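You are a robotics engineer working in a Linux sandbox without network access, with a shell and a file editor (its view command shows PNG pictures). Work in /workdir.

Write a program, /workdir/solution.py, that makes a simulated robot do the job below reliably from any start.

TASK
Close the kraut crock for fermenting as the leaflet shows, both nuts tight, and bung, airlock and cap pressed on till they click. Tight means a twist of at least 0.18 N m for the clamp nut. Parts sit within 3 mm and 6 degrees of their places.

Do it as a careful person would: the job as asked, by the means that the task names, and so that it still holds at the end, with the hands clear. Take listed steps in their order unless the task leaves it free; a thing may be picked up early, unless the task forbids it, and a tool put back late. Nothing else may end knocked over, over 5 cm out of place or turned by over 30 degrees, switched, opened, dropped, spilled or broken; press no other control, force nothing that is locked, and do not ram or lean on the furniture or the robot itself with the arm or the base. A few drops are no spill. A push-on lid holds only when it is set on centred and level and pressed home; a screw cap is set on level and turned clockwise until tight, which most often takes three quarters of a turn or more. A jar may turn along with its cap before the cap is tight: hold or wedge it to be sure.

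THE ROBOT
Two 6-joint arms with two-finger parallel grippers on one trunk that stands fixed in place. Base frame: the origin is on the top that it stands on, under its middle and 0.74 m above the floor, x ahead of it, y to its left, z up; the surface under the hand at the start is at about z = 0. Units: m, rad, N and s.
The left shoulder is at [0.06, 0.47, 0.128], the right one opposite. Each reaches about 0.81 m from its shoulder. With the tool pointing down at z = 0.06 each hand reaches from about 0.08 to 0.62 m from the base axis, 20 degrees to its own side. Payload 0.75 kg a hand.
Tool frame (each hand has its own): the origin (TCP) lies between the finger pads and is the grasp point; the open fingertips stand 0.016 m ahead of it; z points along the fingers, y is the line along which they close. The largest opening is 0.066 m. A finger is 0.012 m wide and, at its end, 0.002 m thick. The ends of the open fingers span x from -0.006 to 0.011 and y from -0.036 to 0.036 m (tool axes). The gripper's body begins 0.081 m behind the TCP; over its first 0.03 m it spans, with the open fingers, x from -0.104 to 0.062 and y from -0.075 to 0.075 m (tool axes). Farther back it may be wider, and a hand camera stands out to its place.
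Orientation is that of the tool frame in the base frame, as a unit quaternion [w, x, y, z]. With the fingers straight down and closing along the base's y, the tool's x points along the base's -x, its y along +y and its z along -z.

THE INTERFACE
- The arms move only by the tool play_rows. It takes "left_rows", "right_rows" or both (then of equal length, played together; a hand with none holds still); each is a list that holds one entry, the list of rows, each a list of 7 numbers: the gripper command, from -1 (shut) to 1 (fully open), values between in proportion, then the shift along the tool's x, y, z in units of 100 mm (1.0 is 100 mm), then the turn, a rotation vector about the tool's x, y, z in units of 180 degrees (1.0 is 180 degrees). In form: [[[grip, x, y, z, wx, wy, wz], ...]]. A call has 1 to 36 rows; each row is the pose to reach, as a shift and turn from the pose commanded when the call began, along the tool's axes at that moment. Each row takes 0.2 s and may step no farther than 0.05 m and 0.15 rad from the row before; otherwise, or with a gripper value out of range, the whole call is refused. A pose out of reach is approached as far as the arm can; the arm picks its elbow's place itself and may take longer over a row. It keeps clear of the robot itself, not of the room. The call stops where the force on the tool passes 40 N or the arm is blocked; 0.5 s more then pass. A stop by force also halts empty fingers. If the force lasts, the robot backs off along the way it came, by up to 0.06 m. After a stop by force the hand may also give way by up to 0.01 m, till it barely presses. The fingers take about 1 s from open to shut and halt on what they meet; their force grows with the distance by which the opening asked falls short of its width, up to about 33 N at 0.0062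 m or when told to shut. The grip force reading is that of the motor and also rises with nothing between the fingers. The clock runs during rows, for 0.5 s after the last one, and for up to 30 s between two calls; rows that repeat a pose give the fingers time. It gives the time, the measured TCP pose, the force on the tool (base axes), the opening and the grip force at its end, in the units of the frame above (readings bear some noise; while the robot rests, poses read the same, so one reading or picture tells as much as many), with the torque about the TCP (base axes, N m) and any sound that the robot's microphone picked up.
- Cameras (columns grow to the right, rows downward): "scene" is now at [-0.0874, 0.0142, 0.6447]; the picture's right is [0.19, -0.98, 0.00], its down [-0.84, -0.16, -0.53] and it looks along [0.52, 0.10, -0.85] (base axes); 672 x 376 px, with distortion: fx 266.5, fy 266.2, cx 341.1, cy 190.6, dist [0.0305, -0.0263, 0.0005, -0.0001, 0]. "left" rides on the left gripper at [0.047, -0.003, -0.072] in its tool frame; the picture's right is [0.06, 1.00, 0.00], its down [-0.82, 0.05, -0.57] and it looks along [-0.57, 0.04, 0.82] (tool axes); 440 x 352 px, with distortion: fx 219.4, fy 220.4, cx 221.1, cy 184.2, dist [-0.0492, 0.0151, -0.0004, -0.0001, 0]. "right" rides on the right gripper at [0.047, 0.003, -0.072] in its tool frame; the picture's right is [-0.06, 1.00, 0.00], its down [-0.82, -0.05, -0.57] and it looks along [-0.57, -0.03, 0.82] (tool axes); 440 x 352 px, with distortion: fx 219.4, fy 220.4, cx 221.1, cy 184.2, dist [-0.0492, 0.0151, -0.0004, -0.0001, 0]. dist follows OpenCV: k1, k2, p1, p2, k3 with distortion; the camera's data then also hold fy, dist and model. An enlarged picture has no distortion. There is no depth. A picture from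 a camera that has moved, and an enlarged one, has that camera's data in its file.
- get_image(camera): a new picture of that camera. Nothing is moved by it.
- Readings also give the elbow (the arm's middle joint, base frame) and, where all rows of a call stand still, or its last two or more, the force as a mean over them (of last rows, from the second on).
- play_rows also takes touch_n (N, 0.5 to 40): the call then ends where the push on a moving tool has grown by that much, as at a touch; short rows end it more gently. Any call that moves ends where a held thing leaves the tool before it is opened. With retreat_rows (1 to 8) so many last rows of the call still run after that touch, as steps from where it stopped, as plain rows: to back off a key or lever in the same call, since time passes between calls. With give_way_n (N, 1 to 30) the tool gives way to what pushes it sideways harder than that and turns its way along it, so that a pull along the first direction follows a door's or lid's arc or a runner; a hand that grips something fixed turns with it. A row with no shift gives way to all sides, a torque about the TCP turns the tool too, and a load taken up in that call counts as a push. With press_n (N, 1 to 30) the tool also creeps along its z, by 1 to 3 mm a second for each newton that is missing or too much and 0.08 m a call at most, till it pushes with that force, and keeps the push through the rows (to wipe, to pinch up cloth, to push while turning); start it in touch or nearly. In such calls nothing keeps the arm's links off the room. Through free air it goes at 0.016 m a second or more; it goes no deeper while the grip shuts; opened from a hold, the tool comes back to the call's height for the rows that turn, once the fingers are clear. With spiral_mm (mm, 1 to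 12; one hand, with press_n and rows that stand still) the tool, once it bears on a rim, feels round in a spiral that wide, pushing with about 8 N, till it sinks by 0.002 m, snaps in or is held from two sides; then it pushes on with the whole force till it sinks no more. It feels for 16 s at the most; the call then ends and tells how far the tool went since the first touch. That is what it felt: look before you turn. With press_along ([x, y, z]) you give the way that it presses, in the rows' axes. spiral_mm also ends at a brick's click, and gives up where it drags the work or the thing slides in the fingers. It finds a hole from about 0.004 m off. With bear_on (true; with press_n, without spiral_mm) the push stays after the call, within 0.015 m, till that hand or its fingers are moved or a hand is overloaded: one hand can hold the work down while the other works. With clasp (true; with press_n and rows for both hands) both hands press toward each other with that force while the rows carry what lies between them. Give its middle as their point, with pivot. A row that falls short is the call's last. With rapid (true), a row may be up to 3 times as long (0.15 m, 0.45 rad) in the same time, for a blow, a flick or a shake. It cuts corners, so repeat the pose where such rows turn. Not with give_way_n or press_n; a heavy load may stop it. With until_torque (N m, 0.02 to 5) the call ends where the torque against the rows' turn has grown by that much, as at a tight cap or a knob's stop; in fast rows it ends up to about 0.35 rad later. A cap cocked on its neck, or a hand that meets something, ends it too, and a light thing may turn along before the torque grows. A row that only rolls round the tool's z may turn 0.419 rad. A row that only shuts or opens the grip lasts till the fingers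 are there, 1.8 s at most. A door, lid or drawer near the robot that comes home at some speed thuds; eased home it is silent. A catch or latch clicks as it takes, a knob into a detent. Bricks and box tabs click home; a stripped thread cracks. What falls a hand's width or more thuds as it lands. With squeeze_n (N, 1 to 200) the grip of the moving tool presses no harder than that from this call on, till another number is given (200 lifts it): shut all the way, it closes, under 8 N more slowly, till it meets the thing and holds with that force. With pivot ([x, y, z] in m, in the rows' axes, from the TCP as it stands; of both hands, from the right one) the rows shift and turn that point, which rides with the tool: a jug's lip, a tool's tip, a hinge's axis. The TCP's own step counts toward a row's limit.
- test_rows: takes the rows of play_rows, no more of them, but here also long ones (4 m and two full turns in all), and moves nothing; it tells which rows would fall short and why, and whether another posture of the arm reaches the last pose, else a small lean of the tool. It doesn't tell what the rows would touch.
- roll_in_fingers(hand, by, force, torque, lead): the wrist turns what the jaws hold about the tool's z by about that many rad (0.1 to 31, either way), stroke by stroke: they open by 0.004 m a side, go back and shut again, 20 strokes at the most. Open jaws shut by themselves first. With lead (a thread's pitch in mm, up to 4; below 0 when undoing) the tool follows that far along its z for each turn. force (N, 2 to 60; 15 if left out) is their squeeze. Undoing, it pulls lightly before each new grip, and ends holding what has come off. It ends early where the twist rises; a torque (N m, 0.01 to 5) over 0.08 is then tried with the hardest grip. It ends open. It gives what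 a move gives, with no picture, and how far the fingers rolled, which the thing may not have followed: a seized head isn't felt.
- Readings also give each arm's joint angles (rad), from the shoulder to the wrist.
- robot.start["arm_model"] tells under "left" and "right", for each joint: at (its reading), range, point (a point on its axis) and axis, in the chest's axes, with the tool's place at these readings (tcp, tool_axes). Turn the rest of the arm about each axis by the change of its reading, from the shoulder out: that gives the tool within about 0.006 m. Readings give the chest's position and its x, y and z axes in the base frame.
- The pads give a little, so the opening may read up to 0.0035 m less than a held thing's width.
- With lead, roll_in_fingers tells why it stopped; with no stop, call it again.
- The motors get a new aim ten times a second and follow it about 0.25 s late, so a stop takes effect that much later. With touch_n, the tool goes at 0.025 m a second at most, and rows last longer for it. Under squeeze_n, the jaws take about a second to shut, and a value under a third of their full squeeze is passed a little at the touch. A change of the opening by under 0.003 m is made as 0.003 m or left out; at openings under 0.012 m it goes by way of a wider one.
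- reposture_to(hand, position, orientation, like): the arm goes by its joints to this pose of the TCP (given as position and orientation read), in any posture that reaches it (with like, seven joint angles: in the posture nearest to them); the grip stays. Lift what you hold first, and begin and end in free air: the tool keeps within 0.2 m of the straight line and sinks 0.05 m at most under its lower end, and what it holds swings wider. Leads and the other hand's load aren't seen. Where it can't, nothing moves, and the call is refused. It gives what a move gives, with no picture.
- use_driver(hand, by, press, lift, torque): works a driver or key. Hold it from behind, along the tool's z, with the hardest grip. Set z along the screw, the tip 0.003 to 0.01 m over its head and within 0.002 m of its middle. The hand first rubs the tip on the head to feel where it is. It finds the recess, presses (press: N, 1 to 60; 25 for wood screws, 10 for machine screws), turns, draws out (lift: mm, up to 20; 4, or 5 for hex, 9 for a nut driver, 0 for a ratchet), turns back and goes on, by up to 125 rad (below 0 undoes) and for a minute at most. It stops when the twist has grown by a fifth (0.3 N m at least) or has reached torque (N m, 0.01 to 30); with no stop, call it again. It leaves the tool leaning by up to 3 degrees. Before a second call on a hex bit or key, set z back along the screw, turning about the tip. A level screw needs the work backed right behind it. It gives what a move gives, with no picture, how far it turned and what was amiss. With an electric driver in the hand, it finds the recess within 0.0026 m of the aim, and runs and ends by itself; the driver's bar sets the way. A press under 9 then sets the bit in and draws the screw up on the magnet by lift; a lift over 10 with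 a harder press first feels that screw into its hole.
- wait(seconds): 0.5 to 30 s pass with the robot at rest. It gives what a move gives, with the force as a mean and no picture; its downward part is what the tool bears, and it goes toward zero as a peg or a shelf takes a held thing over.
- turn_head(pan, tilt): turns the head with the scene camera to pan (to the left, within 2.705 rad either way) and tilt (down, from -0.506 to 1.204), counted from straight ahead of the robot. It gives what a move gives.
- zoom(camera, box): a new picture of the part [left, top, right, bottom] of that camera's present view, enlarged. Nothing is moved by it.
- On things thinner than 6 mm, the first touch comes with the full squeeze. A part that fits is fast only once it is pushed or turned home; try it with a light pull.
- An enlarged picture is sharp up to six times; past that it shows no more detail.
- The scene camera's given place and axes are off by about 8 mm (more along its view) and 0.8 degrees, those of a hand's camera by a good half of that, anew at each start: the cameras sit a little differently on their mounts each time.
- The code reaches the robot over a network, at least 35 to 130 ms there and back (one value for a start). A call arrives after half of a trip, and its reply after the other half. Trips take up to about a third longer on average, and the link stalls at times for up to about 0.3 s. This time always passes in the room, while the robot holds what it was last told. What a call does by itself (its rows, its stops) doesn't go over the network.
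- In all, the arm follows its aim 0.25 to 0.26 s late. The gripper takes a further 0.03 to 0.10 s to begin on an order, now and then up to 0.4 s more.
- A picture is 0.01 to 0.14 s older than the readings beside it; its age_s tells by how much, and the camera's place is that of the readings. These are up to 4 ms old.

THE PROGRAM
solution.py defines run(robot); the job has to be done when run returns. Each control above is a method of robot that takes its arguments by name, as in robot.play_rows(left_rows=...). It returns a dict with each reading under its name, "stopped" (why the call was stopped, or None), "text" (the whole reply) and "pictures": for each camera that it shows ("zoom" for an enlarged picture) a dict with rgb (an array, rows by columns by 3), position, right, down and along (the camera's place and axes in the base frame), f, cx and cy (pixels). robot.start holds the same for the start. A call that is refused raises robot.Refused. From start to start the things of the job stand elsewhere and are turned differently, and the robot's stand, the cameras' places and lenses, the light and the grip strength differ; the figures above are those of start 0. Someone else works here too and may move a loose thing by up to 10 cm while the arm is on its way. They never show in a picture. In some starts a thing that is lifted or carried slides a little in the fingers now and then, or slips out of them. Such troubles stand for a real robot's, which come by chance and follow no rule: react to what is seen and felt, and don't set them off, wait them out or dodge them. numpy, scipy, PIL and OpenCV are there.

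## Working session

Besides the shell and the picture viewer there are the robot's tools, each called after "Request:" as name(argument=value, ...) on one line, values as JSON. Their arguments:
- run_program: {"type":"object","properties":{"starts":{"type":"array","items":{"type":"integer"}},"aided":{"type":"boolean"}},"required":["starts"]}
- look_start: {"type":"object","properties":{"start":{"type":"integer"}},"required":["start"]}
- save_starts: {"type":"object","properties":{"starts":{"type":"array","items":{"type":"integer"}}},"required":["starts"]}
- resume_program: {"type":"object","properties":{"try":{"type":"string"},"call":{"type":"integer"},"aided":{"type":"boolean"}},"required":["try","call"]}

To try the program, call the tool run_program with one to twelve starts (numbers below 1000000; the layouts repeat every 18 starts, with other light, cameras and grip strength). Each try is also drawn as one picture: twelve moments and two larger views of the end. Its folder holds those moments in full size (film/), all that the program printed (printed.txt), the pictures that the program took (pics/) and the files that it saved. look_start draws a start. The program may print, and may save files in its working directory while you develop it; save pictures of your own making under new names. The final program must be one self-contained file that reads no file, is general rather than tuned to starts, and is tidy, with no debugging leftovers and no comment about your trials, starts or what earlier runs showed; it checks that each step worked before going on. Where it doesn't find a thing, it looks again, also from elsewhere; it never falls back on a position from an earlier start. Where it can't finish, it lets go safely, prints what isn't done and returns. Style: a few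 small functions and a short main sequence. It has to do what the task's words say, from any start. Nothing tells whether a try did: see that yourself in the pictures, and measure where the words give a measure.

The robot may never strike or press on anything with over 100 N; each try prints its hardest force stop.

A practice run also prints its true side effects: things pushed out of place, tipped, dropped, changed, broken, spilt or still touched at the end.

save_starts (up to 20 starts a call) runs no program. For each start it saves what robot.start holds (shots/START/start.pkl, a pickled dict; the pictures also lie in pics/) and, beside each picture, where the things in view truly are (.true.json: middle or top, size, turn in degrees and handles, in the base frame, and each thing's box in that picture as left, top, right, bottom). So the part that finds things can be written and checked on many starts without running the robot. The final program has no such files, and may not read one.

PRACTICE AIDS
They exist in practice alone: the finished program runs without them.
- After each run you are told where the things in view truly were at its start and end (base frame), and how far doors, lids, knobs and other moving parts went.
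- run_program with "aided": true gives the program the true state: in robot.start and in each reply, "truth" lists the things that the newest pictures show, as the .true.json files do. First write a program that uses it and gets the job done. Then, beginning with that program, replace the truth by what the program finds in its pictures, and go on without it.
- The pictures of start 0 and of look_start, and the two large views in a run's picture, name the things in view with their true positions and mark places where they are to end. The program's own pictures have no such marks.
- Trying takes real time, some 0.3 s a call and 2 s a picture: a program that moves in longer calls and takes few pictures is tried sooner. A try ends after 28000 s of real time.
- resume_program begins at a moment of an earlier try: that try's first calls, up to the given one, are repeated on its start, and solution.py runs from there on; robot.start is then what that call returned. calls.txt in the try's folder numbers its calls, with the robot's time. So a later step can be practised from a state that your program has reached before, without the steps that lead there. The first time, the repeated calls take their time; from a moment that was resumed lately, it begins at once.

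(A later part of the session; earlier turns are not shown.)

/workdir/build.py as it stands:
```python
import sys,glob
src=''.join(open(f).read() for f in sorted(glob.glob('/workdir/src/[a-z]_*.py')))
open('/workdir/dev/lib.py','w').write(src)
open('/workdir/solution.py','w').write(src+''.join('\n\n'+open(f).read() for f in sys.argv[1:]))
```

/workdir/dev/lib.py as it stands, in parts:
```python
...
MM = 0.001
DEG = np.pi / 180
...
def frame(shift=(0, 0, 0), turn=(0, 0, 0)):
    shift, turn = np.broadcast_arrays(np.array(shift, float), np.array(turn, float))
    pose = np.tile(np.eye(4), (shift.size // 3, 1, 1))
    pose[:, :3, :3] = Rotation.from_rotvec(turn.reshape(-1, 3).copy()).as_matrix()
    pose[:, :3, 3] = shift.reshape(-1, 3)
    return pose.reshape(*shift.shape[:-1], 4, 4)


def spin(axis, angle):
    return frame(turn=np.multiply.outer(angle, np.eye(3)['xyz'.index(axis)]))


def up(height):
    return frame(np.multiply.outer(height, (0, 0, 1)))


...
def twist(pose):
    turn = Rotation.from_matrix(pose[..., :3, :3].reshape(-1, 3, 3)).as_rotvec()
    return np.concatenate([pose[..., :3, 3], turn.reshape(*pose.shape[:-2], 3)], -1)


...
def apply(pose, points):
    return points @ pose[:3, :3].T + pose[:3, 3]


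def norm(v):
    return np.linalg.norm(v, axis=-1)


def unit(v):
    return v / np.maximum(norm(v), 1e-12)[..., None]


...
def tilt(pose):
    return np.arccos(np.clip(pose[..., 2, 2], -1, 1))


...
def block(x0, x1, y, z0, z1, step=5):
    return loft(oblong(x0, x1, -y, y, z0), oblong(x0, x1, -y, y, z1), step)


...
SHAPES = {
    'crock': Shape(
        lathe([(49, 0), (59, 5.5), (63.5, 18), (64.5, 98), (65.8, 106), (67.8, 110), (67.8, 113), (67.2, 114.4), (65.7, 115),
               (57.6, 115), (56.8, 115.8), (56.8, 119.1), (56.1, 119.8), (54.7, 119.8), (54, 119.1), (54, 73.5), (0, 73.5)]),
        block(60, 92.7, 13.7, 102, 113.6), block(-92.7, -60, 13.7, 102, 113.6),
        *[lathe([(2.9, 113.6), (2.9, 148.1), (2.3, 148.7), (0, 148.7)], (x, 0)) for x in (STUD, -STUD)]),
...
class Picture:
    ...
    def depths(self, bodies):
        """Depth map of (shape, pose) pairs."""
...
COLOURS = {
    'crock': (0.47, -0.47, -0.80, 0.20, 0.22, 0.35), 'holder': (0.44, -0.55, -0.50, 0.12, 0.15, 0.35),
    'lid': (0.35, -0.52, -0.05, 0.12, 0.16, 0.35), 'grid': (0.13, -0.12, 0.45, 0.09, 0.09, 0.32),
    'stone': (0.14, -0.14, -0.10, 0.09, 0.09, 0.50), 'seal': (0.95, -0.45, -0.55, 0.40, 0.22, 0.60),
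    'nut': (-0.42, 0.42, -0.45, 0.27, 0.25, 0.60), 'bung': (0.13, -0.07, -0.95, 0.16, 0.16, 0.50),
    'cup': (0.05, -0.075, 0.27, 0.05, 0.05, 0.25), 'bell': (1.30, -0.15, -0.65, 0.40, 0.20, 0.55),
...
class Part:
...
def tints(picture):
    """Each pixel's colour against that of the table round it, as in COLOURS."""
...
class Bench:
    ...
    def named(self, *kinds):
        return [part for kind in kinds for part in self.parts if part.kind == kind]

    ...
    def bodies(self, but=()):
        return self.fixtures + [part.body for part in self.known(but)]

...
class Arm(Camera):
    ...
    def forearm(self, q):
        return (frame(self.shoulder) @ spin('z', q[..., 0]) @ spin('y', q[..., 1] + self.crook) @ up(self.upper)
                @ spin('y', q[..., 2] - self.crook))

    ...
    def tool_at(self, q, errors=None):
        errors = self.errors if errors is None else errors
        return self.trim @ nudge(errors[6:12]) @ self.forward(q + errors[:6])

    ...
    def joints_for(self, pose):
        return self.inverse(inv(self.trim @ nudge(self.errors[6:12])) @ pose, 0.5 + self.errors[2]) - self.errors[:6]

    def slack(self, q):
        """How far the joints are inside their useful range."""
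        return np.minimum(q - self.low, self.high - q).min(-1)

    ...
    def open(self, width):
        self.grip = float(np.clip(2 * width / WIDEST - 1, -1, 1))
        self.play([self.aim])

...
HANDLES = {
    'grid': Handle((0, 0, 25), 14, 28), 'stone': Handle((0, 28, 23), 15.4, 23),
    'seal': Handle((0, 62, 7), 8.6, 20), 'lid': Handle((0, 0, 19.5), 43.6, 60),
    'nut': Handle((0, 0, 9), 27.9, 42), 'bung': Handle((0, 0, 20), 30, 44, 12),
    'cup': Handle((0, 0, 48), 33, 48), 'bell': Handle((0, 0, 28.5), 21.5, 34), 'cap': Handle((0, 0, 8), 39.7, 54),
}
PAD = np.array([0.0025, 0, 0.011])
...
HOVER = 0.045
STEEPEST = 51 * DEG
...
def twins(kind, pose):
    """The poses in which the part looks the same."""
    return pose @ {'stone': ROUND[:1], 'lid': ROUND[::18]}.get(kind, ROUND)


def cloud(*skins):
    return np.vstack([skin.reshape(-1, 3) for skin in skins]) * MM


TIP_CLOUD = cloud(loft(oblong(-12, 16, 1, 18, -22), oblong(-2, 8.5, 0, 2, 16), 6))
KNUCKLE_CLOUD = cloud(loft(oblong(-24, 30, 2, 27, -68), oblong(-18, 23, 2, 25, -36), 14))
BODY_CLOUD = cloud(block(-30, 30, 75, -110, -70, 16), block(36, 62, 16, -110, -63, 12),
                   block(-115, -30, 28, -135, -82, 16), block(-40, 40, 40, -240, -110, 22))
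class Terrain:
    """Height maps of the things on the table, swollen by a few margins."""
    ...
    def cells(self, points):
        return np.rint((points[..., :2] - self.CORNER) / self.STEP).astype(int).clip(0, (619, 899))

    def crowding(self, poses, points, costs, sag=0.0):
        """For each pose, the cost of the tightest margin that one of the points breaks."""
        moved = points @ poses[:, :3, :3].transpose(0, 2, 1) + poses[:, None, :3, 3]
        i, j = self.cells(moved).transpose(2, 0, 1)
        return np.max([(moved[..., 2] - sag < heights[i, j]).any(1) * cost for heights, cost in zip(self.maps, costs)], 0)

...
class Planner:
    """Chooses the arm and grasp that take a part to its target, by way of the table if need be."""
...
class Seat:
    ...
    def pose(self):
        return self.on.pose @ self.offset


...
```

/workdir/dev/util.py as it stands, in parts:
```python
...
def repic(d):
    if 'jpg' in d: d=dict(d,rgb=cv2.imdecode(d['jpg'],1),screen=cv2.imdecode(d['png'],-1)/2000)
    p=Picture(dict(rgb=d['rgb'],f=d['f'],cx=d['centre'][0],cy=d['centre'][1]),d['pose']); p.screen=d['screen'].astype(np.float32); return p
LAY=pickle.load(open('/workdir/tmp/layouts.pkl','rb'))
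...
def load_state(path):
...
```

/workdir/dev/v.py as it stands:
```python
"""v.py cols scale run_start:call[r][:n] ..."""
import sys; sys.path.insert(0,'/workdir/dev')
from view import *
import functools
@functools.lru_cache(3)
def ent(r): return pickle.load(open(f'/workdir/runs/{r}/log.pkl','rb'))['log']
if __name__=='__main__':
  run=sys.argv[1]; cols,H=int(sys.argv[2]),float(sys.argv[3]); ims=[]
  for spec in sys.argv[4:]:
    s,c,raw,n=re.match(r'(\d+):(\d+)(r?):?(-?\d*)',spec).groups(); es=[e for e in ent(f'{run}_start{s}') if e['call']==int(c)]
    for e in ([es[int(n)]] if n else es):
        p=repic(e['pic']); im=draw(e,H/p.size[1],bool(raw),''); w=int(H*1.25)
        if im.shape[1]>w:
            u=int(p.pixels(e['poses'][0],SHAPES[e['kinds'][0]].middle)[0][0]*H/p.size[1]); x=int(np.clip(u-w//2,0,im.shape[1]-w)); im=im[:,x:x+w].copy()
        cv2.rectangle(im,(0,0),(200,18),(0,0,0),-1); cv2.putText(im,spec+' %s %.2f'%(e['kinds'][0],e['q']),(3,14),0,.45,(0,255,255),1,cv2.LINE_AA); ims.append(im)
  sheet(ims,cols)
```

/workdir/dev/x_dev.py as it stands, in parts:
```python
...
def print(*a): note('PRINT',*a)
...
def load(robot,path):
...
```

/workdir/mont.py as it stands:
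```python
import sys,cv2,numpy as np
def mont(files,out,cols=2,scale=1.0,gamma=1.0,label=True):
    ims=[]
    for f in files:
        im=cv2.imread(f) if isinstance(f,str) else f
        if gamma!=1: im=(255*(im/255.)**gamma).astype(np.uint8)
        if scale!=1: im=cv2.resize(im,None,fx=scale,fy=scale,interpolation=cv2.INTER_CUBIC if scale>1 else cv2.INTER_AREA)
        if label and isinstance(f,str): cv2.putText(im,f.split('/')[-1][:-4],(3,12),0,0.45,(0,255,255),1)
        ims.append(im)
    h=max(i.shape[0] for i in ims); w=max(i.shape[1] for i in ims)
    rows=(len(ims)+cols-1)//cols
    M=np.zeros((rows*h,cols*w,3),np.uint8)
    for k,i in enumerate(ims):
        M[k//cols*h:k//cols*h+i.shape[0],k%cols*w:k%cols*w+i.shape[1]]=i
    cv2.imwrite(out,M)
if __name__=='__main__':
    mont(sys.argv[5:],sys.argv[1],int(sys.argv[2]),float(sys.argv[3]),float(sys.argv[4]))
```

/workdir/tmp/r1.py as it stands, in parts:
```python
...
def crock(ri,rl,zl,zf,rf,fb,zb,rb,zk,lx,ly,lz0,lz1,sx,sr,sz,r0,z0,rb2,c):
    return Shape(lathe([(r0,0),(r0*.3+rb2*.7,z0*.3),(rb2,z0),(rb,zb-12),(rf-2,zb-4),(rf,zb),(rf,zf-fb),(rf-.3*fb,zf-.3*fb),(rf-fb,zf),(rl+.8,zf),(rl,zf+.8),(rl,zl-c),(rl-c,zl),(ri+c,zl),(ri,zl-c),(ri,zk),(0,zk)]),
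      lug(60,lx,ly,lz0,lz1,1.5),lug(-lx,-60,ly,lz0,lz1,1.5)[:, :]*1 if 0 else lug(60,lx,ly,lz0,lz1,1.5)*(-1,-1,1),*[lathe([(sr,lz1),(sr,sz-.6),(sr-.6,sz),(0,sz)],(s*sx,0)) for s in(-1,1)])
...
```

View /workdir/runs/034_start3/film.png

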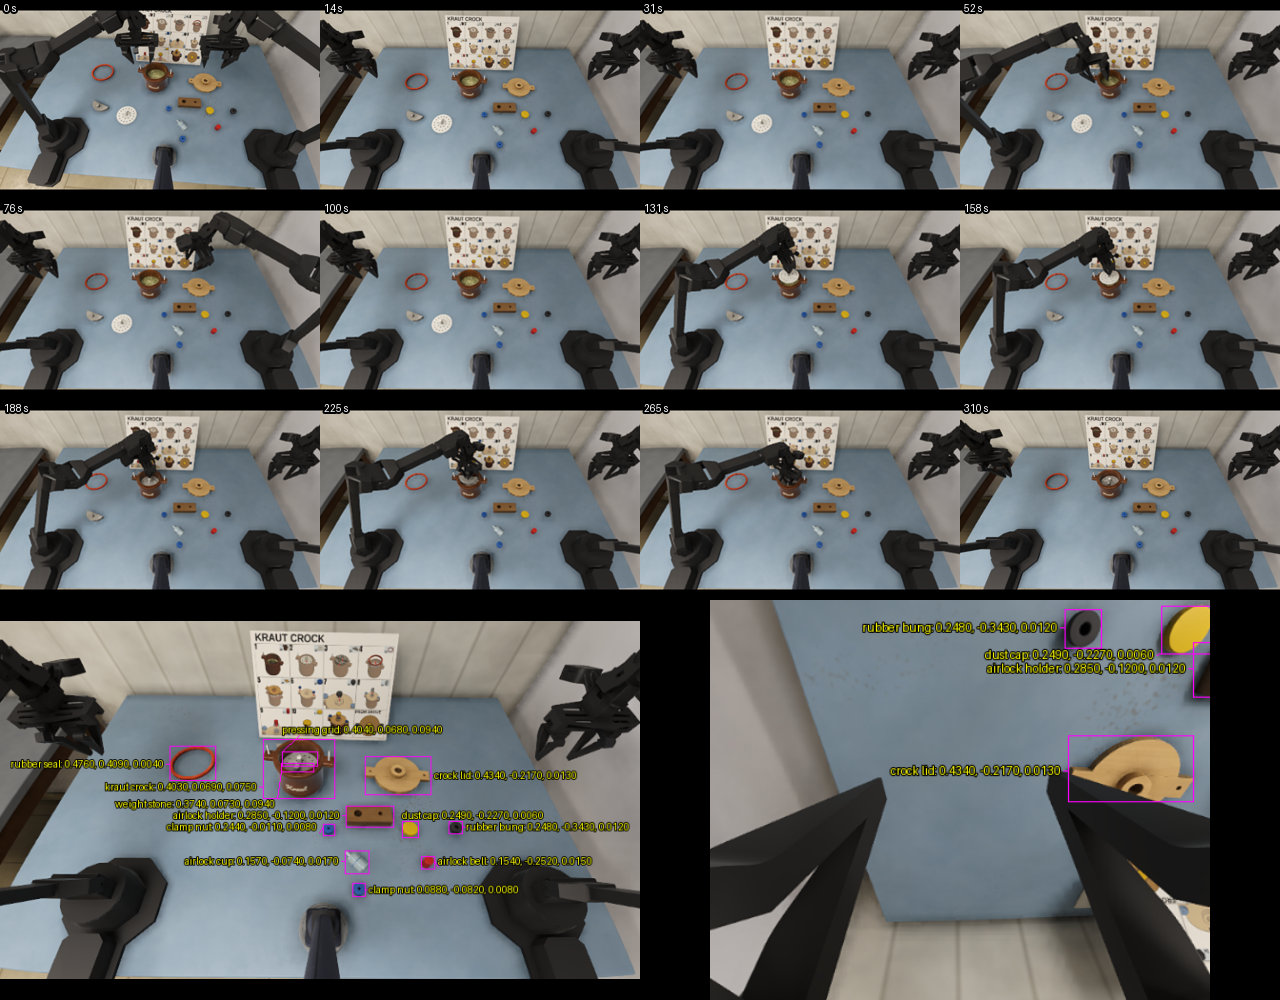

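```bash
cd /workdir && python3 build.py && cat > tmp/w1.py <<'E'
import sys; sys.path.insert(0,'/workdir/dev')
from util import *
import lib
np.set_printoptions(precision=3)
def show(run,kind,idx=0,state='exc'):
    b=load_state(f'/workdir/runs/{run}/state_{state}.pkl'); part=b.named(kind)[idx]
    print(run,kind,part.pose is not None and (part.middle,tilt(part.pose)/DEG,np.arctan2(part.pose[1,0],part.pose[0,0])/DEG),'crock',b.crock.middle,'leaf',b.named('leaflet')[0].pose is not None and twist(b.named('leaflet')[0].pose))
    pl=Planner(b,part); tools=twins(kind,part.pose)[:,None]@pl.grasps
    for arm in b.arms:
        t=tools.reshape(-1,4,4); lean=np.pi-tilt(t); t=t[(lean<STEEPEST)&(abs(t[:,2,1])<.36)]
        q=arm.joints_for(up(.002)@t); qa=arm.joints_for(up(HOVER)@t); sl=np.minimum(arm.slack(q),arm.slack(qa)); ok=sl>0
        print(' ',arm.side,'err',arm.errors[:6]/DEG,'n',len(t),'reach',ok.sum())
        if ok.any():
            tt=arm.tool_at(q[ok]); h=pl.handle
            tips, kn = (np.vstack([(points + (0, o / 2, 0)) * (1, side, 1) for side in (1, -1) for o in (h.width*MM,h.opening*MM)]) for points in (TIP_CLOUD, KNUCKLE_CLOUD))
            T=pl.terrain; a=T.crowding(tt,tips,(4,3,2,1)); k=T.crowding(tt,kn,(4,3,2,1),.008); bo=T.crowding(tt,BODY_CLOUD,(4,3,2,1),.008); f=T.crowding(arm.forearm(q[ok]), cloud(block(-30, 30, 30, 60, 300, 30)), (4,3,2,1), 0.01)
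            from collections import Counter
            print('   tips,knuckle,body,forearm',Counter(zip(*[x.astype(int).tolist() for x in (a,k,bo,f)])).most_common(12))
    return b
if __name__=='__main__':
  show('034_start3','stone',1); show('034_start13','nut',1); show('034_start9','bung'); show('034_start5','seal')
  print([ (t['name'],t['centre'],t['yaw']) for k in (3,13) for t in LAY[k] if t['name'].split()[-1] in('stone','nut','crock')])
E
python3 tmp/w1.py; python3 tmp/p1.py 0 3 13
```

```text
034_start3 stone (array([-0.102,  0.11 ,  0.015]), np.float64(1.6489107943111647e-05), np.float64(89.58991066682826)) crock [0.407 0.069 0.074] leaf [ 0.685  0.006  0.002 -0.    -0.    -1.603]
  left err [ 0.485 -0.226 -0.139 -2.887 -1.601 -0.075] n 396 reach 0
  right err [-0.392  0.274 -0.426  1.509 -2.118 -3.188] n 396 reach 0
034_start13 nut (array([0.512, 0.049, 0.007]), np.float64(0.008664355271558033), np.float64(0.005820230363654081)) crock [0.405 0.053 0.074] leaf [ 0.701  0.016  0.002 -0.    -0.    -1.585]
  left err [ 0.737 -0.004 -0.209 -0.528  2.328 -3.902] n 396 reach 85
   tips,knuckle,body,forearm [((4, 4, 4, 0), 28), ((4, 4, 4, 4), 11), ((4, 4, 4, 2), 9), ((2, 4, 4, 2), 6), ((4, 4, 4, 1), 5), ((1, 4, 4, 0), 4), ((2, 4, 4, 4), 4), ((4, 4, 4, 3), 3), ((3, 4, 4, 4), 3), ((4, 2, 4, 0), 2), ((2, 4, 4, 0), 2), ((1, 4, 4, 2), 1)]
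  right err [-0.685 -0.002 -0.182  1.942 -1.434  2.975] n 396 reach 27
   tips,knuckle,body,forearm [((4, 4, 4, 0), 12), ((4, 4, 4, 4), 5), ((4, 4, 4, 1), 5), ((4, 4, 4, 2), 3), ((4, 4, 4, 3), 2)]
034_start9 bung (array([0.413, 0.017, 0.013]), np.float64(89.9999731801825), np.float64(93.77133988073581)) crock [0.381 0.082 0.074] leaf [ 0.692  0.065  0.001 -0.001 -0.001 -1.56 ]
  left err [ 0.448 -0.322  0.055 -0.961 -0.882  0.917] n 102 reach 46
   tips,knuckle,body,forearm [((4, 4, 4, 0), 20), ((4, 4, 4, 4), 10), ((4, 4, 4, 1), 9), ((4, 4, 4, 2), 5), ((4, 4, 4, 3), 2)]
  right err [ 0.981  0.48  -0.537 -1.359  0.027  0.568] n 102 reach 39
   tips,knuckle,body,forearm [((4, 4, 4, 0), 39)]
034_start5 seal (array([ 0.45 , -0.025,  0.121]), np.float64(1.7847399965721251), np.float64(28.46340540638538)) crock [ 0.449 -0.026  0.074] leaf [ 0.692 -0.018  0.001 -0.    -0.    -1.521]
  left err [ 0.671 -0.812  0.706 -3.366 -1.971  2.027] n 748 reach 84
   tips,knuckle,body,forearm [((4, 0, 0, 0), 36), ((4, 1, 0, 0), 21), ((3, 0, 0, 0), 8), ((4, 2, 0, 0), 4), ((4, 0, 1, 0), 4), ((3, 4, 0, 0), 2), ((3, 3, 0, 0), 2), ((3, 3, 1, 0), 2), ((4, 1, 1, 0), 2), ((3, 1, 0, 0), 1), ((4, 1, 2, 0), 1), ((4, 1, 4, 0), 1)]
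  right err [-0.188 -0.262  0.304  0.231  0.426  2.883] n 748 reach 195
   tips,knuckle,body,forearm [((4, 1, 0, 0), 30), ((3, 0, 0, 0), 26), ((3, 1, 0, 0), 24), ((4, 0, 0, 0), 20), ((4, 1, 1, 0), 10), ((4, 0, 1, 0), 8), ((3, 1, 1, 0), 8), ((4, 2, 0, 0), 7), ((2, 0, 0, 0), 7), ((3, 3, 0, 0), 6), ((3, 2, 1, 0), 6), ((4, 1, 2, 0), 5)]
[('kraut crock', [0.403, 0.069, 0.075], -97.0), ('weight stone', [0.527, 0.113, 0.016], 83.0), ('weight stone', [0.228, 0.357, 0.016], 69.0), ('clamp nut', [0.088, -0.082, 0.008], -64.0), ('clamp nut', [0.244, -0.011, 0.008], -121.0), ('kraut crock', [0.398, 0.043, 0.075], -90.0), ('weight stone', [0.484, 0.233, 0.016], 121.0), ('weight stone', [0.456, 0.367, 0.016], 156.0), ('clamp nut', [0.095, -0.01, 0.008], -75.0)]Traceback (most recent call last):
  File "/workdir/tmp/p1.py", line 31, in <module>
    try: a,st=plan_stroke(b,part); s+=' [%s %d/%d]'%(a.side[0],len(st)*10-10,180.5-tilt(st[0])/DEG)
              ^^^^^^^^^^^
NameError: name 'plan_stroke' is not defined
```

```bash
cd /workdir && cat > tmp/w2.py <<'E'
import sys; sys.path.insert(0,'/workdir/dev'); sys.path.insert(0,'/workdir/tmp')
from util import *
from collections import Counter
for k in range(18):
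    c=Counter(t['name'].split()[-1] for t in LAY[k]); need=Counter('leaflet crock holder lid grid seal stone stone cap bell nut nut bung cup'.split())
    cr=[t for t in LAY[k] if t['name']=='kraut crock'][0]
    near=[(t['name'].split()[-1],round(float(norm(np.array(t['centre'][:2])-cr['centre'][:2]))*1e3),round(np.degrees(np.arctan2(t['centre'][1]-cr['centre'][1],t['centre'][0]-cr['centre'][0])))) for t in LAY[k] if t is not cr and norm(np.array(t['centre'][:2])-cr['centre'][:2])<.15]
    print(k,dict(need-c),cr['centre'][:2],cr['yaw'],near)
E
python3 tmp/w2.py; grep -o '"clamp nut[^}]*' -r runs/034_start13/printed.txt | head; python3 - <<'E'
import sys; sys.path.insert(0,'/workdir/dev')
from util import *
L=pickle.load(open('/workdir/runs/034_start13/log.pkl','rb'))['log']
seen=set()
for e in L:
    for t in e['truth'] or []:
        if 'nut' in t['name'] or 'crock' in t['name'] and 'lid' not in t['name']:
            k=(t['name'],tuple(np.round(t['centre'],2)))
            if k not in seen: seen.add(k); print(e['call'],t['name'],t['centre'])
E
```

```text
0 {} [0.299, 0.114] -105.0 [('nut', 138, -27)]
1 {'leaflet': 1} [0.461, 0.095] 88.0 [('stone', 132, 147)]
2 {} [0.365, 0.05] -90.0 []
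3 {} [0.403, 0.069] -97.0 [('stone', 132, 20)]
4 {} [0.329, 0.05] 158.0 []
5 {'leaflet': 1} [0.448, -0.029] -152.0 []
6 {} [0.495, 0.113] 90.0 [('stone', 130, -176)]
7 {} [0.372, 0.152] -1.0 [('cup', 136, -72)]
8 {} [0.403, -0.073] -89.0 [('cup', 149, -85)]
9 {} [0.377, 0.075] -95.0 []
10 {} [0.411, 0.154] 131.0 []
11 {} [0.358, 0.087] -86.0 [('grid', 142, -6), ('nut', 143, -94), ('bung', 117, 165)]
12 {} [0.412, 0.138] -11.0 []
13 {'nut': 1, 'bung': 1} [0.398, 0.043] -90.0 []
14 {} [0.37, -0.04] 20.0 []
15 {} [0.381, -0.014] -97.0 [('bung', 139, 179)]
16 {} [0.379, -0.094] -97.0 []
17 {} [0.316, 0.018] -88.0 []
15 kraut crock [0.398, 0.043, 0.075]
15 clamp nut [0.095, -0.01, 0.008]
50 clamp nut [0.503, 0.04, 0.008]
50 kraut crock leaflet [0.693, 0.006, 0.133]
498 clamp nut [0.095, -0.009, 0.05]
503 clamp nut [0.397, 0.123, 0.168]
515 clamp nut [0.398, 0.123, 0.148]
598 clamp nut [0.398, 0.123, 0.145]
```

View /workdir/runs/034_start13/film/00.png

```text
The path /workdir/runs/034_start13/film/00.png does not exist. Please provide a valid path.
```

```bash
cd /workdir && cat > tmp/w3.py <<'E'
import sys; sys.path.insert(0,'/workdir/dev')
from util import *
np.set_printoptions(precision=1)
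b=load_state('/workdir/runs/034_start13/state_exc.pkl'); part=b.named('nut')[1]
C=b.crock.pose
def clear(P):
    p=(P-C[:3,3])@C[:3,:3]*1e3; r=np.hypot(p[...,0],p[...,1]); z=p[...,2]
    rad=np.where(z>95,69,65)
    d1=np.where((r>rad)&(z>135),np.hypot(r-rad,z-135),np.maximum(r-rad,z-135))
    e=np.stack([abs(p[...,0])-94,abs(p[...,1])-17,abs(z-126)-25],-1); d2=norm(e.clip(0))+e.max(-1).clip(None,0)
    L=b.named('leaflet')[0].pose; l=(P-L[:3,3])@L[:3,:3]*1e3; n=unit(np.array([-261,151.])); d3=np.maximum((l[...,1]+98)*n[0]+(l[...,2]-4)*n[1],-98-l[...,1])
    return np.minimum(np.minimum(d1,d2),d3).min(-1), z.min(-1)
for opening in (42,35):
  for arm in b.arms:
    az=np.arange(0,360,5)*DEG; leans=np.arange(-70,71,5)*DEG; side=np.array([-30,-20,-10,0,10,20,30])*DEG
    G=np.array(np.meshgrid(az,leans,side,indexing='ij')).reshape(3,-1)
    t=frame(part.middle*(1,1,0)+(0,0,.009))@spin('z',G[0])@spin('y',np.pi-G[1])@spin('x',G[2])@frame(-PAD)
    sl=np.minimum(arm.slack(arm.joints_for(t)),arm.slack(arm.joints_for(up(.03)@t))); ok=sl>0; t=t[ok]; G=G[:,ok]; sl=sl[ok]
    tips,kn=(np.vstack([(p+(0,o/2,0))*(1,s,1) for s in(1,-1) for o in (.028,opening*MM)]) for p in (TIP_CLOUD,KNUCKLE_CLOUD))
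    res=[clear(c@t[:,:3,:3].transpose(0,2,1)+t[:,None,:3,3]) for c in (tips,kn,BODY_CLOUD)]
    m=np.min([res[0][0]+6,res[1][0],res[2][0],res[1][1],res[2][1],res[0][1]+25],0)
    print(opening,arm.side,ok.sum())
    for sd in (0,10,20,30):
      idx=np.flatnonzero(np.isclose(abs(G[2]),sd*DEG))
      for i in idx[np.argsort(-m[idx])[:3]]: print('  ',G[:,i]/DEG,'m %.0f'%m[i],np.array([r[0][i] for r in res]),np.array([r[1][i] for r in res]),'slack %.2f'%sl[i],arm.joints_for(t[i]))
E
python3 tmp/w3.py; ls runs/034_start13/film
```

```text
42 left 4230
   [245.  45.   0.] m 13 [15.3 14.6 13.2] [ 1.2 27.7 19.2] slack 0.01 [-0.5  1.   0.8 -0.8  1.3  1.7]
   [250.  50.   0.] m 11 [14.  13.4 12.2] [ 1.1 23.5 10.9] slack 0.18 [-0.5  1.   0.9 -0.9  1.2  1.8]
   [245.  50.   0.] m 9 [16.4 17.7  8.7] [ 1.1 23.5 10.9] slack 0.04 [-0.5  1.1  0.8 -0.9  1.3  1.8]
   [240.  50. -10.] m 8 [13.2 12.5  8.6] [-1.4 17.9  8.4] slack 0.22 [-0.5  0.9  1.  -1.   1.1  2. ]
   [235.  50. -10.] m 8 [16.  17.3 10.1] [-1.4 17.9  8.4] slack 0.13 [-0.5  1.   0.9 -0.9  1.2  2. ]
   [265.  50.  10.] m 7 [13.2 12.   7.5] [-1.4 17.9  8.4] slack 0.21 [-0.5  1.   1.  -0.9  1.2  1.7]
   [275.  50.  20.] m 5 [16.  15.9  6.8] [-3.7 11.5  4.6] slack 0.17 [-0.5  1.   0.9 -1.   1.2  1.6]
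   [220.  50. -20.] m 5 [18.5 23.4  5.4] [-3.7 11.5  4.6] slack 0.07 [-0.5  1.1  0.8 -0.9  1.3  2.1]
   [275.  45.  20.] m 3 [15.7 14.9  3.4] [-4.2 14.6 12.2] slack 0.10 [-0.5  1.   0.8 -0.9  1.2  1.4]
   [290.  45.  30.] m 6 [15.  17.4  6.4] [-6.5  7.   6.5] slack 0.18 [-0.5  1.   0.9 -1.   1.2  1.4]
   [290.  40.  30.] m 5 [15.2 17.4  5.4] [-7.   9.3 13.7] slack 0.11 [-0.5  1.   0.8 -0.9  1.2  1.2]
   [285.  45.  30.] m 5 [16.8 20.5  4.7] [-6.5  7.   6.5] slack 0.06 [-0.5  1.1  0.8 -0.9  1.3  1.4]
42 right 1977
   [95. 55.  0.] m 3 [9.  6.9 3.3] [ 1.2 19.1  2.7] slack 0.09 [ 0.6  1.1  0.8  1.   1.  -1.6]
   [95. 50.  0.] m -2 [ 7.8  4.8 -2.5] [ 1.1 23.5 10.9] slack 0.01 [ 0.7  1.1  0.7  0.9  1.  -1.5]
   [90. 55.  0.] m -4 [ 6.2  2.9 -4.4] [ 1.2 19.1  2.7] slack 0.17 [ 0.7  1.   0.9  1.   0.9 -1.6]
   [105.  55.  10.] m 0 [7.7 5.3 3.9] [-1.1 14.1  0.4] slack 0.14 [ 0.6  1.   0.9  1.   0.9 -1.7]
   [110.  55.  10.] m 0 [11.  10.  10.7] [-1.1 14.1  0.4] slack 0.01 [ 0.6  1.1  0.7  1.   1.  -1.7]
   [ 85.  55. -10.] m 0 [11.   9.5  4.9] [-1.1 14.1  0.4] slack 0.03 [ 0.6  1.1  0.8  1.   1.  -1.5]
   [120.  50.  20.] m -2 [ 9.2  7.3 -1.8] [-3.7 11.5  4.6] slack 0.08 [ 0.7  1.1  0.8  0.9  1.  -1.8]
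   [110.  55.  20.] m -3 [ 3.7  0.  -2.4] [-3.2  8.5 -3. ] slack 0.21 [ 0.7  1.   1.1  1.2  0.8 -1.9]
   [115.  55.  20.] m -3 [7.1 4.9 2.4] [-3.2  8.5 -3. ] slack 0.16 [ 0.6  1.   0.9  1.1  0.9 -1.9]
   [ 60.  50. -30.] m -1 [11.8 12.9  1.8] [-5.8  4.6 -0.6] slack 0.04 [ 0.6  1.1  0.8  1.   1.  -1.2]
   [ 55.  45. -30.] m -4 [ 8.6  8.2 -3.8] [-6.5  7.   6.5] slack 0.06 [ 0.7  1.1  0.8  0.9  1.  -1. ]
   [ 55.  50. -30.] m -4 [ 8.3  8.2 -3.8] [-5.8  4.6 -0.6] slack 0.14 [ 0.6  1.   0.9  1.1  0.9 -1.2]
35 left 4230
   [245.  45.   0.] m 13 [18.  16.9 13.2] [ 1.2 27.7 19.2] slack 0.01 [-0.5  1.   0.8 -0.8  1.3  1.7]
   [250.  50.   0.] m 11 [16.9 15.9 12.2] [ 1.1 23.5 10.9] slack 0.18 [-0.5  1.   0.9 -0.9  1.2  1.8]
   [245.  50.   0.] m 9 [19.3 20.   8.7] [ 1.1 23.5 10.9] slack 0.04 [-0.5  1.1  0.8 -0.9  1.3  1.8]
   [240.  50. -10.] m 8 [15.9 14.8  8.6] [-1.  18.3  8.4] slack 0.22 [-0.5  0.9  1.  -1.   1.1  2. ]
   [235.  50. -10.] m 8 [18.7 19.3 10.1] [-1.  18.3  8.4] slack 0.13 [-0.5  1.   0.9 -0.9  1.2  2. ]
   [265.  50.  10.] m 7 [16.3 15.   7.5] [-1.  18.3  8.4] slack 0.21 [-0.5  1.   1.  -0.9  1.2  1.7]
   [275.  50.  20.] m 5 [19.2 18.9  6.8] [-2.9 12.3  4.6] slack 0.17 [-0.5  1.   0.9 -1.   1.2  1.6]
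   [220.  50. -20.] m 5 [21.  24.9  5.4] [-2.9 12.3  4.6] slack 0.07 [-0.5  1.1  0.8 -0.9  1.3  2.1]
   [275.  45.  20.] m 3 [18.9 18.   3.4] [-3.3 15.4 12.2] slack 0.10 [-0.5  1.   0.8 -0.9  1.2  1.4]
   [290.  45.  30.] m 6 [18.2 20.5  6.4] [-5.2  8.2  6.5] slack 0.18 [-0.5  1.   0.9 -1.   1.2  1.4]
   [290.  40.  30.] m 5 [18.4 20.4  5.4] [-5.7 10.7 13.7] slack 0.11 [-0.5  1.   0.8 -0.9  1.2  1.2]
   [285.  45.  30.] m 5 [20.  23.5  4.7] [-5.2  8.2  6.5] slack 0.06 [-0.5  1.1  0.8 -0.9  1.3  1.4]
35 right 1977
   [95. 55.  0.] m 3 [12.2  9.8  3.3] [ 1.2 19.1  2.7] slack 0.09 [ 0.6  1.1  0.8  1.   1.  -1.6]
   [95. 50.  0.] m -2 [11.1  7.8 -2.5] [ 1.1 23.5 10.9] slack 0.01 [ 0.7  1.1  0.7  0.9  1.  -1.5]
   [90. 55.  0.] m -4 [ 9.5  6.  -4.4] [ 1.2 19.1  2.7] slack 0.17 [ 0.7  1.   0.9  1.   0.9 -1.6]
   [105.  55.  10.] m 0 [10.7  8.1  3.9] [-0.7 14.5  0.4] slack 0.14 [ 0.6  1.   0.9  1.   0.9 -1.7]
   [110.  55.  10.] m 0 [13.9 12.5 10.7] [-0.7 14.5  0.4] slack 0.01 [ 0.6  1.1  0.7  1.   1.  -1.7]
   [ 85.  55. -10.] m 0 [14.3 12.6  4.9] [-0.7 14.5  0.4] slack 0.03 [ 0.6  1.1  0.8  1.   1.  -1.5]
   [120.  50.  20.] m -2 [11.8  9.5 -1.8] [-2.9 12.3  4.6] slack 0.08 [ 0.7  1.1  0.8  0.9  1.  -1.8]
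   [110.  55.  20.] m -3 [ 6.8  2.8 -2.4] [-2.5  9.2 -3. ] slack 0.21 [ 0.7  1.   1.1  1.2  0.8 -1.9]
   [115.  55.  20.] m -3 [10.   7.4  2.4] [-2.5  9.2 -3. ] slack 0.16 [ 0.6  1.   0.9  1.1  0.9 -1.9]
   [ 60.  50. -30.] m -1 [15.  15.9  1.8] [-4.7  5.8 -0.6] slack 0.04 [ 0.6  1.1  0.8  1.   1.  -1.2]
   [ 55.  45. -30.] m -4 [11.9 11.2 -3.8] [-5.2  8.2  6.5] slack 0.06 [ 0.7  1.1  0.8  0.9  1.  -1. ]
   [ 55.  50. -30.] m -4 [11.5 11.3 -3.8] [-4.7  5.8 -0.6] slack 0.14 [ 0.6  1.   0.9  1.1  0.9 -1.2]
00_0s.png
01_31s.png
02_75s.png
03_119s.png
04_173s.png
05_248s.png
06_348s.png
07_485s.png
08_666s.png
09_780s.png
10_920s.png
11_1073s.png
```

```bash
cd /workdir && cat > tmp/w4.py <<'E'
import sys; sys.path.insert(0,'/workdir/dev')
from util import *
np.set_printoptions(precision=1)
b=load_state('/workdir/runs/034_start13/state_exc.pkl'); part=b.named('nut')[1]; arm=b.arms[0]
for p in b.parts: print(p.kind, p.pose is not None and p.middle*1e3, end='; ')
T=Terrain(b.bodies([part]))
for az,le in((250,50),(245,45),(250,40),(240,50)):
  t=frame(part.middle*(1,1,0)+(0,0,.011))@spin('z',az*DEG)@spin('y',np.pi-le*DEG)@frame(-PAD)
  tips,kn=(np.vstack([(p+(0,o/2,0))*(1,s,1) for s in(1,-1) for o in (.028,.042)]) for p in (TIP_CLOUD,KNUCKLE_CLOUD))
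  print('\n',az,le,arm.slack(arm.joints_for(t)),arm.slack(arm.joints_for(up(HOVER)@t)))
  for n,c in (('tips',tips),('kn',kn),('body',BODY_CLOUD)):
    P=apply(t,c); i,j=T.cells(P).T
    for k in (0,1,2):
        d=P[:,2]-T.maps[k][i,j]; w=d.argmin(); print(n,k,'%.0f'%(d[w]*1e3),P[w]*1e3,c[w]*1e3,end=' | ')
    print()
E
python3 tmp/w4.py
```

```text
leaflet [678.1  16.7 136.2]; crock [405.2  52.7  74.4]; holder [ 292.2 -110.7   11.7]; lid [405.8  51.9 135.8]; grid [404.8  52.2  93.6]; seal [405.3  52.8 119. ]; stone [373.8  53.3  93.6]; stone [436.6  54.3  93.6]; cap [ 214.9 -315.5    6.3]; bell [ 297.8 -272.3   14.3]; nut [404.6 132.7 145.9]; nut [511.7  48.7   7.3]; bung [547.8  68.4  12.1]; cup [ 176.  -143.8   16.3]; 
 250 50 0.187739464231092 0.16602964286333655
tips 0 -13 [542.1  53.1  11.2] [11.7 27.  -0.3] | tips 1 -15 [542.1  53.1  11.2] [11.7 27.  -0.3] | tips 2 -23 [541.   48.4   8.5] [10.6 27.6  5.1] | 
kn 0 10 [557.5  77.3  33.4] [ 12.8  33.2 -36. ] | kn 1 8 [562.9  75.4  33.4] [ 12.8  39.  -36. ] | kn 2 -86 [476.3  85.9  56.9] [-18. -46. -36.] | 
body 0 13 [529.2 143.4  13. ] [ 62. -16. -63.] | body 1 13 [529.2 143.4  13. ] [ 62. -16. -63.] | body 2 -5 [609.5  97.9  42. ] [ 30.  75. -70.] | 

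 245 45 0.03443410642217015 -0.02054220776617599
tips 0 -8 [545.7  53.9  15.5] [12.8 28.6 -5.7] | tips 1 -10 [545.7  53.9  15.5] [12.8 28.6 -5.7] | tips 2 -22 [537.1  47.8   9.4] [10.6 23.4  5.1] | 
kn 0 6 [556.8  80.3  29.7] [ 23.   27.5 -36. ] | kn 1 4 [556.8  80.3  29.7] [ 23.   27.5 -36. ] | kn 2 -2 [567.3  75.5  29.7] [ 23.  39. -36.] | 
body 0 21 [537.1 141.   21.3] [ 62. -16. -63.] | body 1 16 [612.1  86.5  48.8] [ 30.  75. -70.] | body 2 1 [612.1  86.5  48.8] [ 30.  75. -70.] | 

 250 40 0.135109799021349 0.07769147917008967
tips 0 -7 [548.3  55.2  17.2] [12.8 32.1 -5.7] | tips 1 -12 [544.7  51.9  13.7] [11.7 29.9 -0.3] | tips 2 -112 [482.5  62.4  30.4] [ -7.7 -32.1  -5.7] | 
kn 0 10 [553.3  82.4  33.8] [ 23.   27.5 -36. ] | kn 1 8 [559.9  80.   33.8] [ 23.   34.5 -36. ] | kn 2 -89 [476.2  85.4  53.6] [ -7.8 -46.  -36. ] | 
body 0 -41 [450.5  99.9  93.9] [-30. -75. -70.] | body 1 -43 [450.5  99.9  93.9] [-30. -75. -70.] | body 2 -58 [454.5 110.7  84.3] [-15. -75. -70.] | 

 240 50 -0.02402591704416679 -0.02402591704416679
tips 0 -10 [537.1  56.4  13.9] [12.8 18.1 -5.7] | tips 1 -12 [546.2  51.2  13.9] [12.8 28.6 -5.7] | tips 2 -21 [542.4  47.8  11.2] [11.7 27.  -0.3] | 
kn 0 2 [560.1  77.5  25.5] [ 23.   27.5 -36. ] | kn 1 -0 [560.1  77.5  25.5] [ 23.   27.5 -36. ] | kn 2 -6 [566.2  74.   25.5] [ 23.   34.5 -36. ] | 
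body 0 11 [616.5  80.2  42. ] [ 30.  75. -70.] | body 1 1 [616.5  80.2  42. ] [ 30.  75. -70.] | body 2 -14 [616.5  80.2  42. ] [ 30.  75. -70.] | 
```

```bash
cd /workdir && cat > tmp/w5.py <<'E'
import sys; sys.path.insert(0,'/workdir/dev')
from util import *
from collections import defaultdict
rows=[]
for f in sorted(glob.glob('/workdir/runs/034_start*/log.pkl')):
    s=f.split('start')[1].split('/')[0]; L=pickle.load(open(f,'rb'))['log']; best={}
    for n,e in enumerate(L):
        if e['tag']=='m' and len(e['kinds'])==1 and e['kinds'][0] in HANDLES:
            k=(e['call'],e['kinds'][0])
            if k not in best or e['q']>best[k]['q']: best[k]=e
    for (call,kind),e in best.items():
        m=apply(e['poses'][0],SHAPES[kind].middle); eye=e['pic']['pose'][:3,3]; head=eye[2]>.55 and norm(eye[:2])<.15
        if norm(m-eye)<.115: continue
        d=min([norm((np.array(t['centre'])-m)) for t in e['truth'] or [] if t['name'].endswith(kind)]+[1])
        p=repic(e['pic']); p.rgb=p.rgb
        part=Part(kind); shown=p.depths([(part.shape,e['poses'][0])])<np.minimum(p.screen+.004,8); c=np.array(COLOURS[kind])
        al=(abs(tints(p)[shown]-c[:3])<c[3:]*(1.3,1.3,3)).all(1)
        rows.append(dict(s=s,call=call,kind=kind,head=head,q=e['q'],d=d,z=m[2],col=al.mean() if len(al) else 0,n=len(al),m=m))
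pickle.dump(rows,open('/workdir/tmp/w5.pkl','wb'))
E
python3 tmp/w5.py 2>&1 | tail -3; cat > tmp/w6.py <<'E'
import pickle,numpy as np
R=pickle.load(open('/workdir/tmp/w5.pkl','rb'))
for kind in 'grid stone seal lid nut bung cup bell cap'.split():
  for head in (True,False):
    r=[x for x in R if x['kind']==kind and x['head']==head]
    T=[x for x in r if x['d']<.025]; F=[x for x in r if x['d']>=.025]
    f=lambda x:'%s:%d(%.2f,c%.2f,z%d)'%(x['s'],x['call'],x['q'],x['col'],x['z']*1e3)
    print(kind,'head' if head else 'hand',len(T),'medq %.2f'%np.median([x['q'] for x in T]),'lowq',*map(f,sorted(T,key=lambda x:x['q'])[:4]),'lowc',*map(f,sorted(T,key=lambda x:x['col'])[:2]),'\n      FALSE',len(F),*map(f,sorted(F,key=lambda x:-x['q'])[:4]))
E
python3 tmp/w6.py
```

```text
grid head 23 medq 0.82 lowq 14:27(0.76,c0.96,z20) 14:23(0.77,c0.97,z31) 17:23(0.77,c0.97,z13) 13:23(0.78,c0.96,z18) lowc 16:27(0.81,c0.95,z19) 16:23(0.82,c0.95,z22) 
      FALSE 1 4:23(0.82,c0.96,z44)
grid hand 14 medq 0.93 lowq 6:81(0.88,c0.96,z18) 5:80(0.89,c0.96,z18) 5:108(0.91,c0.95,z19) 1:87(0.91,c0.97,z19) lowc 17:82(0.91,c0.75,z19) 14:82(0.93,c0.91,z19) 
      FALSE 0
stone head 28 medq 0.86 lowq 14:34(0.70,c0.99,z14) 17:218(0.74,c1.00,z93) 14:35(0.75,c0.99,z14) 8:35(0.76,c0.99,z13) lowc 5:34(0.91,c0.98,z15) 6:35(0.88,c0.98,z14) 
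      FALSE 8 3:35(1.00,c0.98,z15) 4:35(0.65,c1.00,z15) 4:194(0.47,c0.96,z93) 17:214(0.23,c0.00,z15)
stone hand 38 medq 0.91 lowq 17:227(0.46,c0.89,z93) 13:198(0.65,c0.95,z93) 5:333(0.65,c1.00,z15) 16:428(0.67,c0.87,z94) lowc 16:428(0.67,c0.87,z94) 17:227(0.46,c0.89,z93) 
      FALSE 6 4:198(0.42,c0.90,z93) 4:182(0.30,c0.72,z15) 17:144(0.13,c0.06,z14) 5:317(0.12,c0.05,z15)
seal head 12 medq 0.98 lowq 16:33(0.97,c0.96,z4) 17:33(0.97,c0.94,z6) 5:33(0.98,c0.95,z5) 1:33(0.98,c0.95,z4) lowc 17:33(0.97,c0.94,z6) 3:33(0.98,c0.94,z5) 
      FALSE 0
seal hand 23 medq 1.00 lowq 8:368(0.90,c0.90,z47) 8:359(0.92,c0.97,z4) 5:448(0.92,c0.90,z6) 5:517(0.97,c0.91,z44) lowc 5:487(0.98,c0.90,z52) 8:368(0.90,c0.90,z47) 
      FALSE 0
lid head 23 medq 0.97 lowq 14:26(0.95,c0.97,z12) 14:22(0.95,c0.97,z12) 4:26(0.95,c0.97,z12) 5:26(0.96,c0.97,z12) lowc 3:22(0.96,c0.97,z-1) 9:22(0.98,c0.97,z8) 
      FALSE 1 4:22(0.96,c0.97,z37)
lid hand 14 medq 0.96 lowq 9:346(0.88,c0.92,z12) 13:432(0.89,c0.94,z13) 1:333(0.93,c0.00,z13) 9:316(0.93,c0.96,z12) lowc 1:333(0.93,c0.00,z13) 14:552(0.99,c0.00,z13) 
      FALSE 0
nut head 22 medq 0.75 lowq 14:38(0.68,c0.94,z7) 8:38(0.70,c0.93,z7) 4:38(0.70,c0.94,z7) 17:39(0.70,c0.95,z7) lowc 9:38(0.84,c0.90,z7) 16:38(0.81,c0.91,z7) 
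      FALSE 1 1:560(0.33,c0.00,z147)
nut hand 19 medq 0.74 lowq 16:753(0.59,c0.92,z7) 1:593(0.64,c0.90,z7) 6:419(0.66,c0.95,z6) 13:50(0.69,c0.91,z7) lowc 9:534(0.76,c0.47,z6) 4:501(0.71,c0.76,z6) 
      FALSE 0
bung head 11 medq 0.85 lowq 1:39(0.77,c1.00,z11) 6:40(0.78,c1.00,z11) 16:40(0.78,c1.00,z11) 9:42(0.84,c1.00,z11) lowc 14:40(0.84,c1.00,z11) 1:39(0.77,c1.00,z11) 
      FALSE 6 9:1625(0.52,c1.00,z13) 13:40(0.35,c1.00,z13) 13:39(0.34,c1.00,z13) 13:41(0.28,c1.00,z13)
bung hand 15 medq 0.82 lowq 9:1615(0.38,c0.92,z150) 1:3669(0.68,c1.00,z11) 16:1656(0.69,c1.00,z11) 13:51(0.72,c1.00,z12) lowc 9:1615(0.38,c0.92,z150) 14:1493(0.79,c0.99,z10) 
      FALSE 0
cup head 63 medq 0.59 lowq 14:497(0.45,c0.71,z16) 6:77(0.46,c0.82,z17) 6:221(0.47,c0.81,z17) 6:41(0.47,c0.82,z17) lowc 14:497(0.45,c0.71,z16) 14:1669(0.60,c0.78,z16) 
      FALSE 1 13:42(0.43,c0.83,z16)
cup hand 12 medq 0.65 lowq 16:1729(0.24,c0.84,z59) 16:1722(0.47,c0.82,z15) 6:1927(0.56,c0.81,z16) 4:1262(0.60,c0.85,z17) lowc 7:1002(0.81,c0.66,z56) 14:1707(0.77,c0.77,z16) 
      FALSE 0
bell head 12 medq 1.00 lowq 14:37(0.91,c0.90,z14) 16:37(0.97,c0.93,z14) 1:37(1.00,c0.93,z14) 13:37(1.00,c0.93,z14) lowc 14:37(0.91,c0.90,z14) 17:37(1.00,c0.91,z14) 
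      FALSE 0
bell hand 12 medq 0.98 lowq 6:2015(0.87,c0.91,z15) 4:1311(0.88,c0.89,z14) 8:1423(0.93,c0.94,z16) 4:1339(0.94,c0.82,z16) lowc 7:1047(1.00,c0.77,z15) 6:1987(0.99,c0.80,z16) 
      FALSE 0
cap head 12 medq 1.00 lowq 5:36(0.99,c0.96,z5) 1:36(1.00,c0.96,z6) 13:36(1.00,c0.96,z6) 14:36(1.00,c0.96,z6) lowc 17:36(1.00,c0.94,z5) 6:36(1.00,c0.95,z6) 
      FALSE 0
cap hand 11 medq 0.98 lowq 8:1474(0.82,c0.97,z7) 1:3884(0.93,c0.95,z7) 7:1148(0.95,c0.93,z6) 7:1119(0.95,c0.76,z6) lowc 7:1119(0.95,c0.76,z6) 1:3915(1.00,c0.80,z6) 
      FALSE 0
```

```bash
cd /workdir && python3 dev/v.py 034 4 260 3:35:-1 4:35:-1 4:182:-1 9:1615:-1 9:1625:-1 17:144:-1 5:317:-1 8:214:-1 16:167:-1 4:194:-1 13:42:-1 17:227:-1
```

```text
(no output)
```

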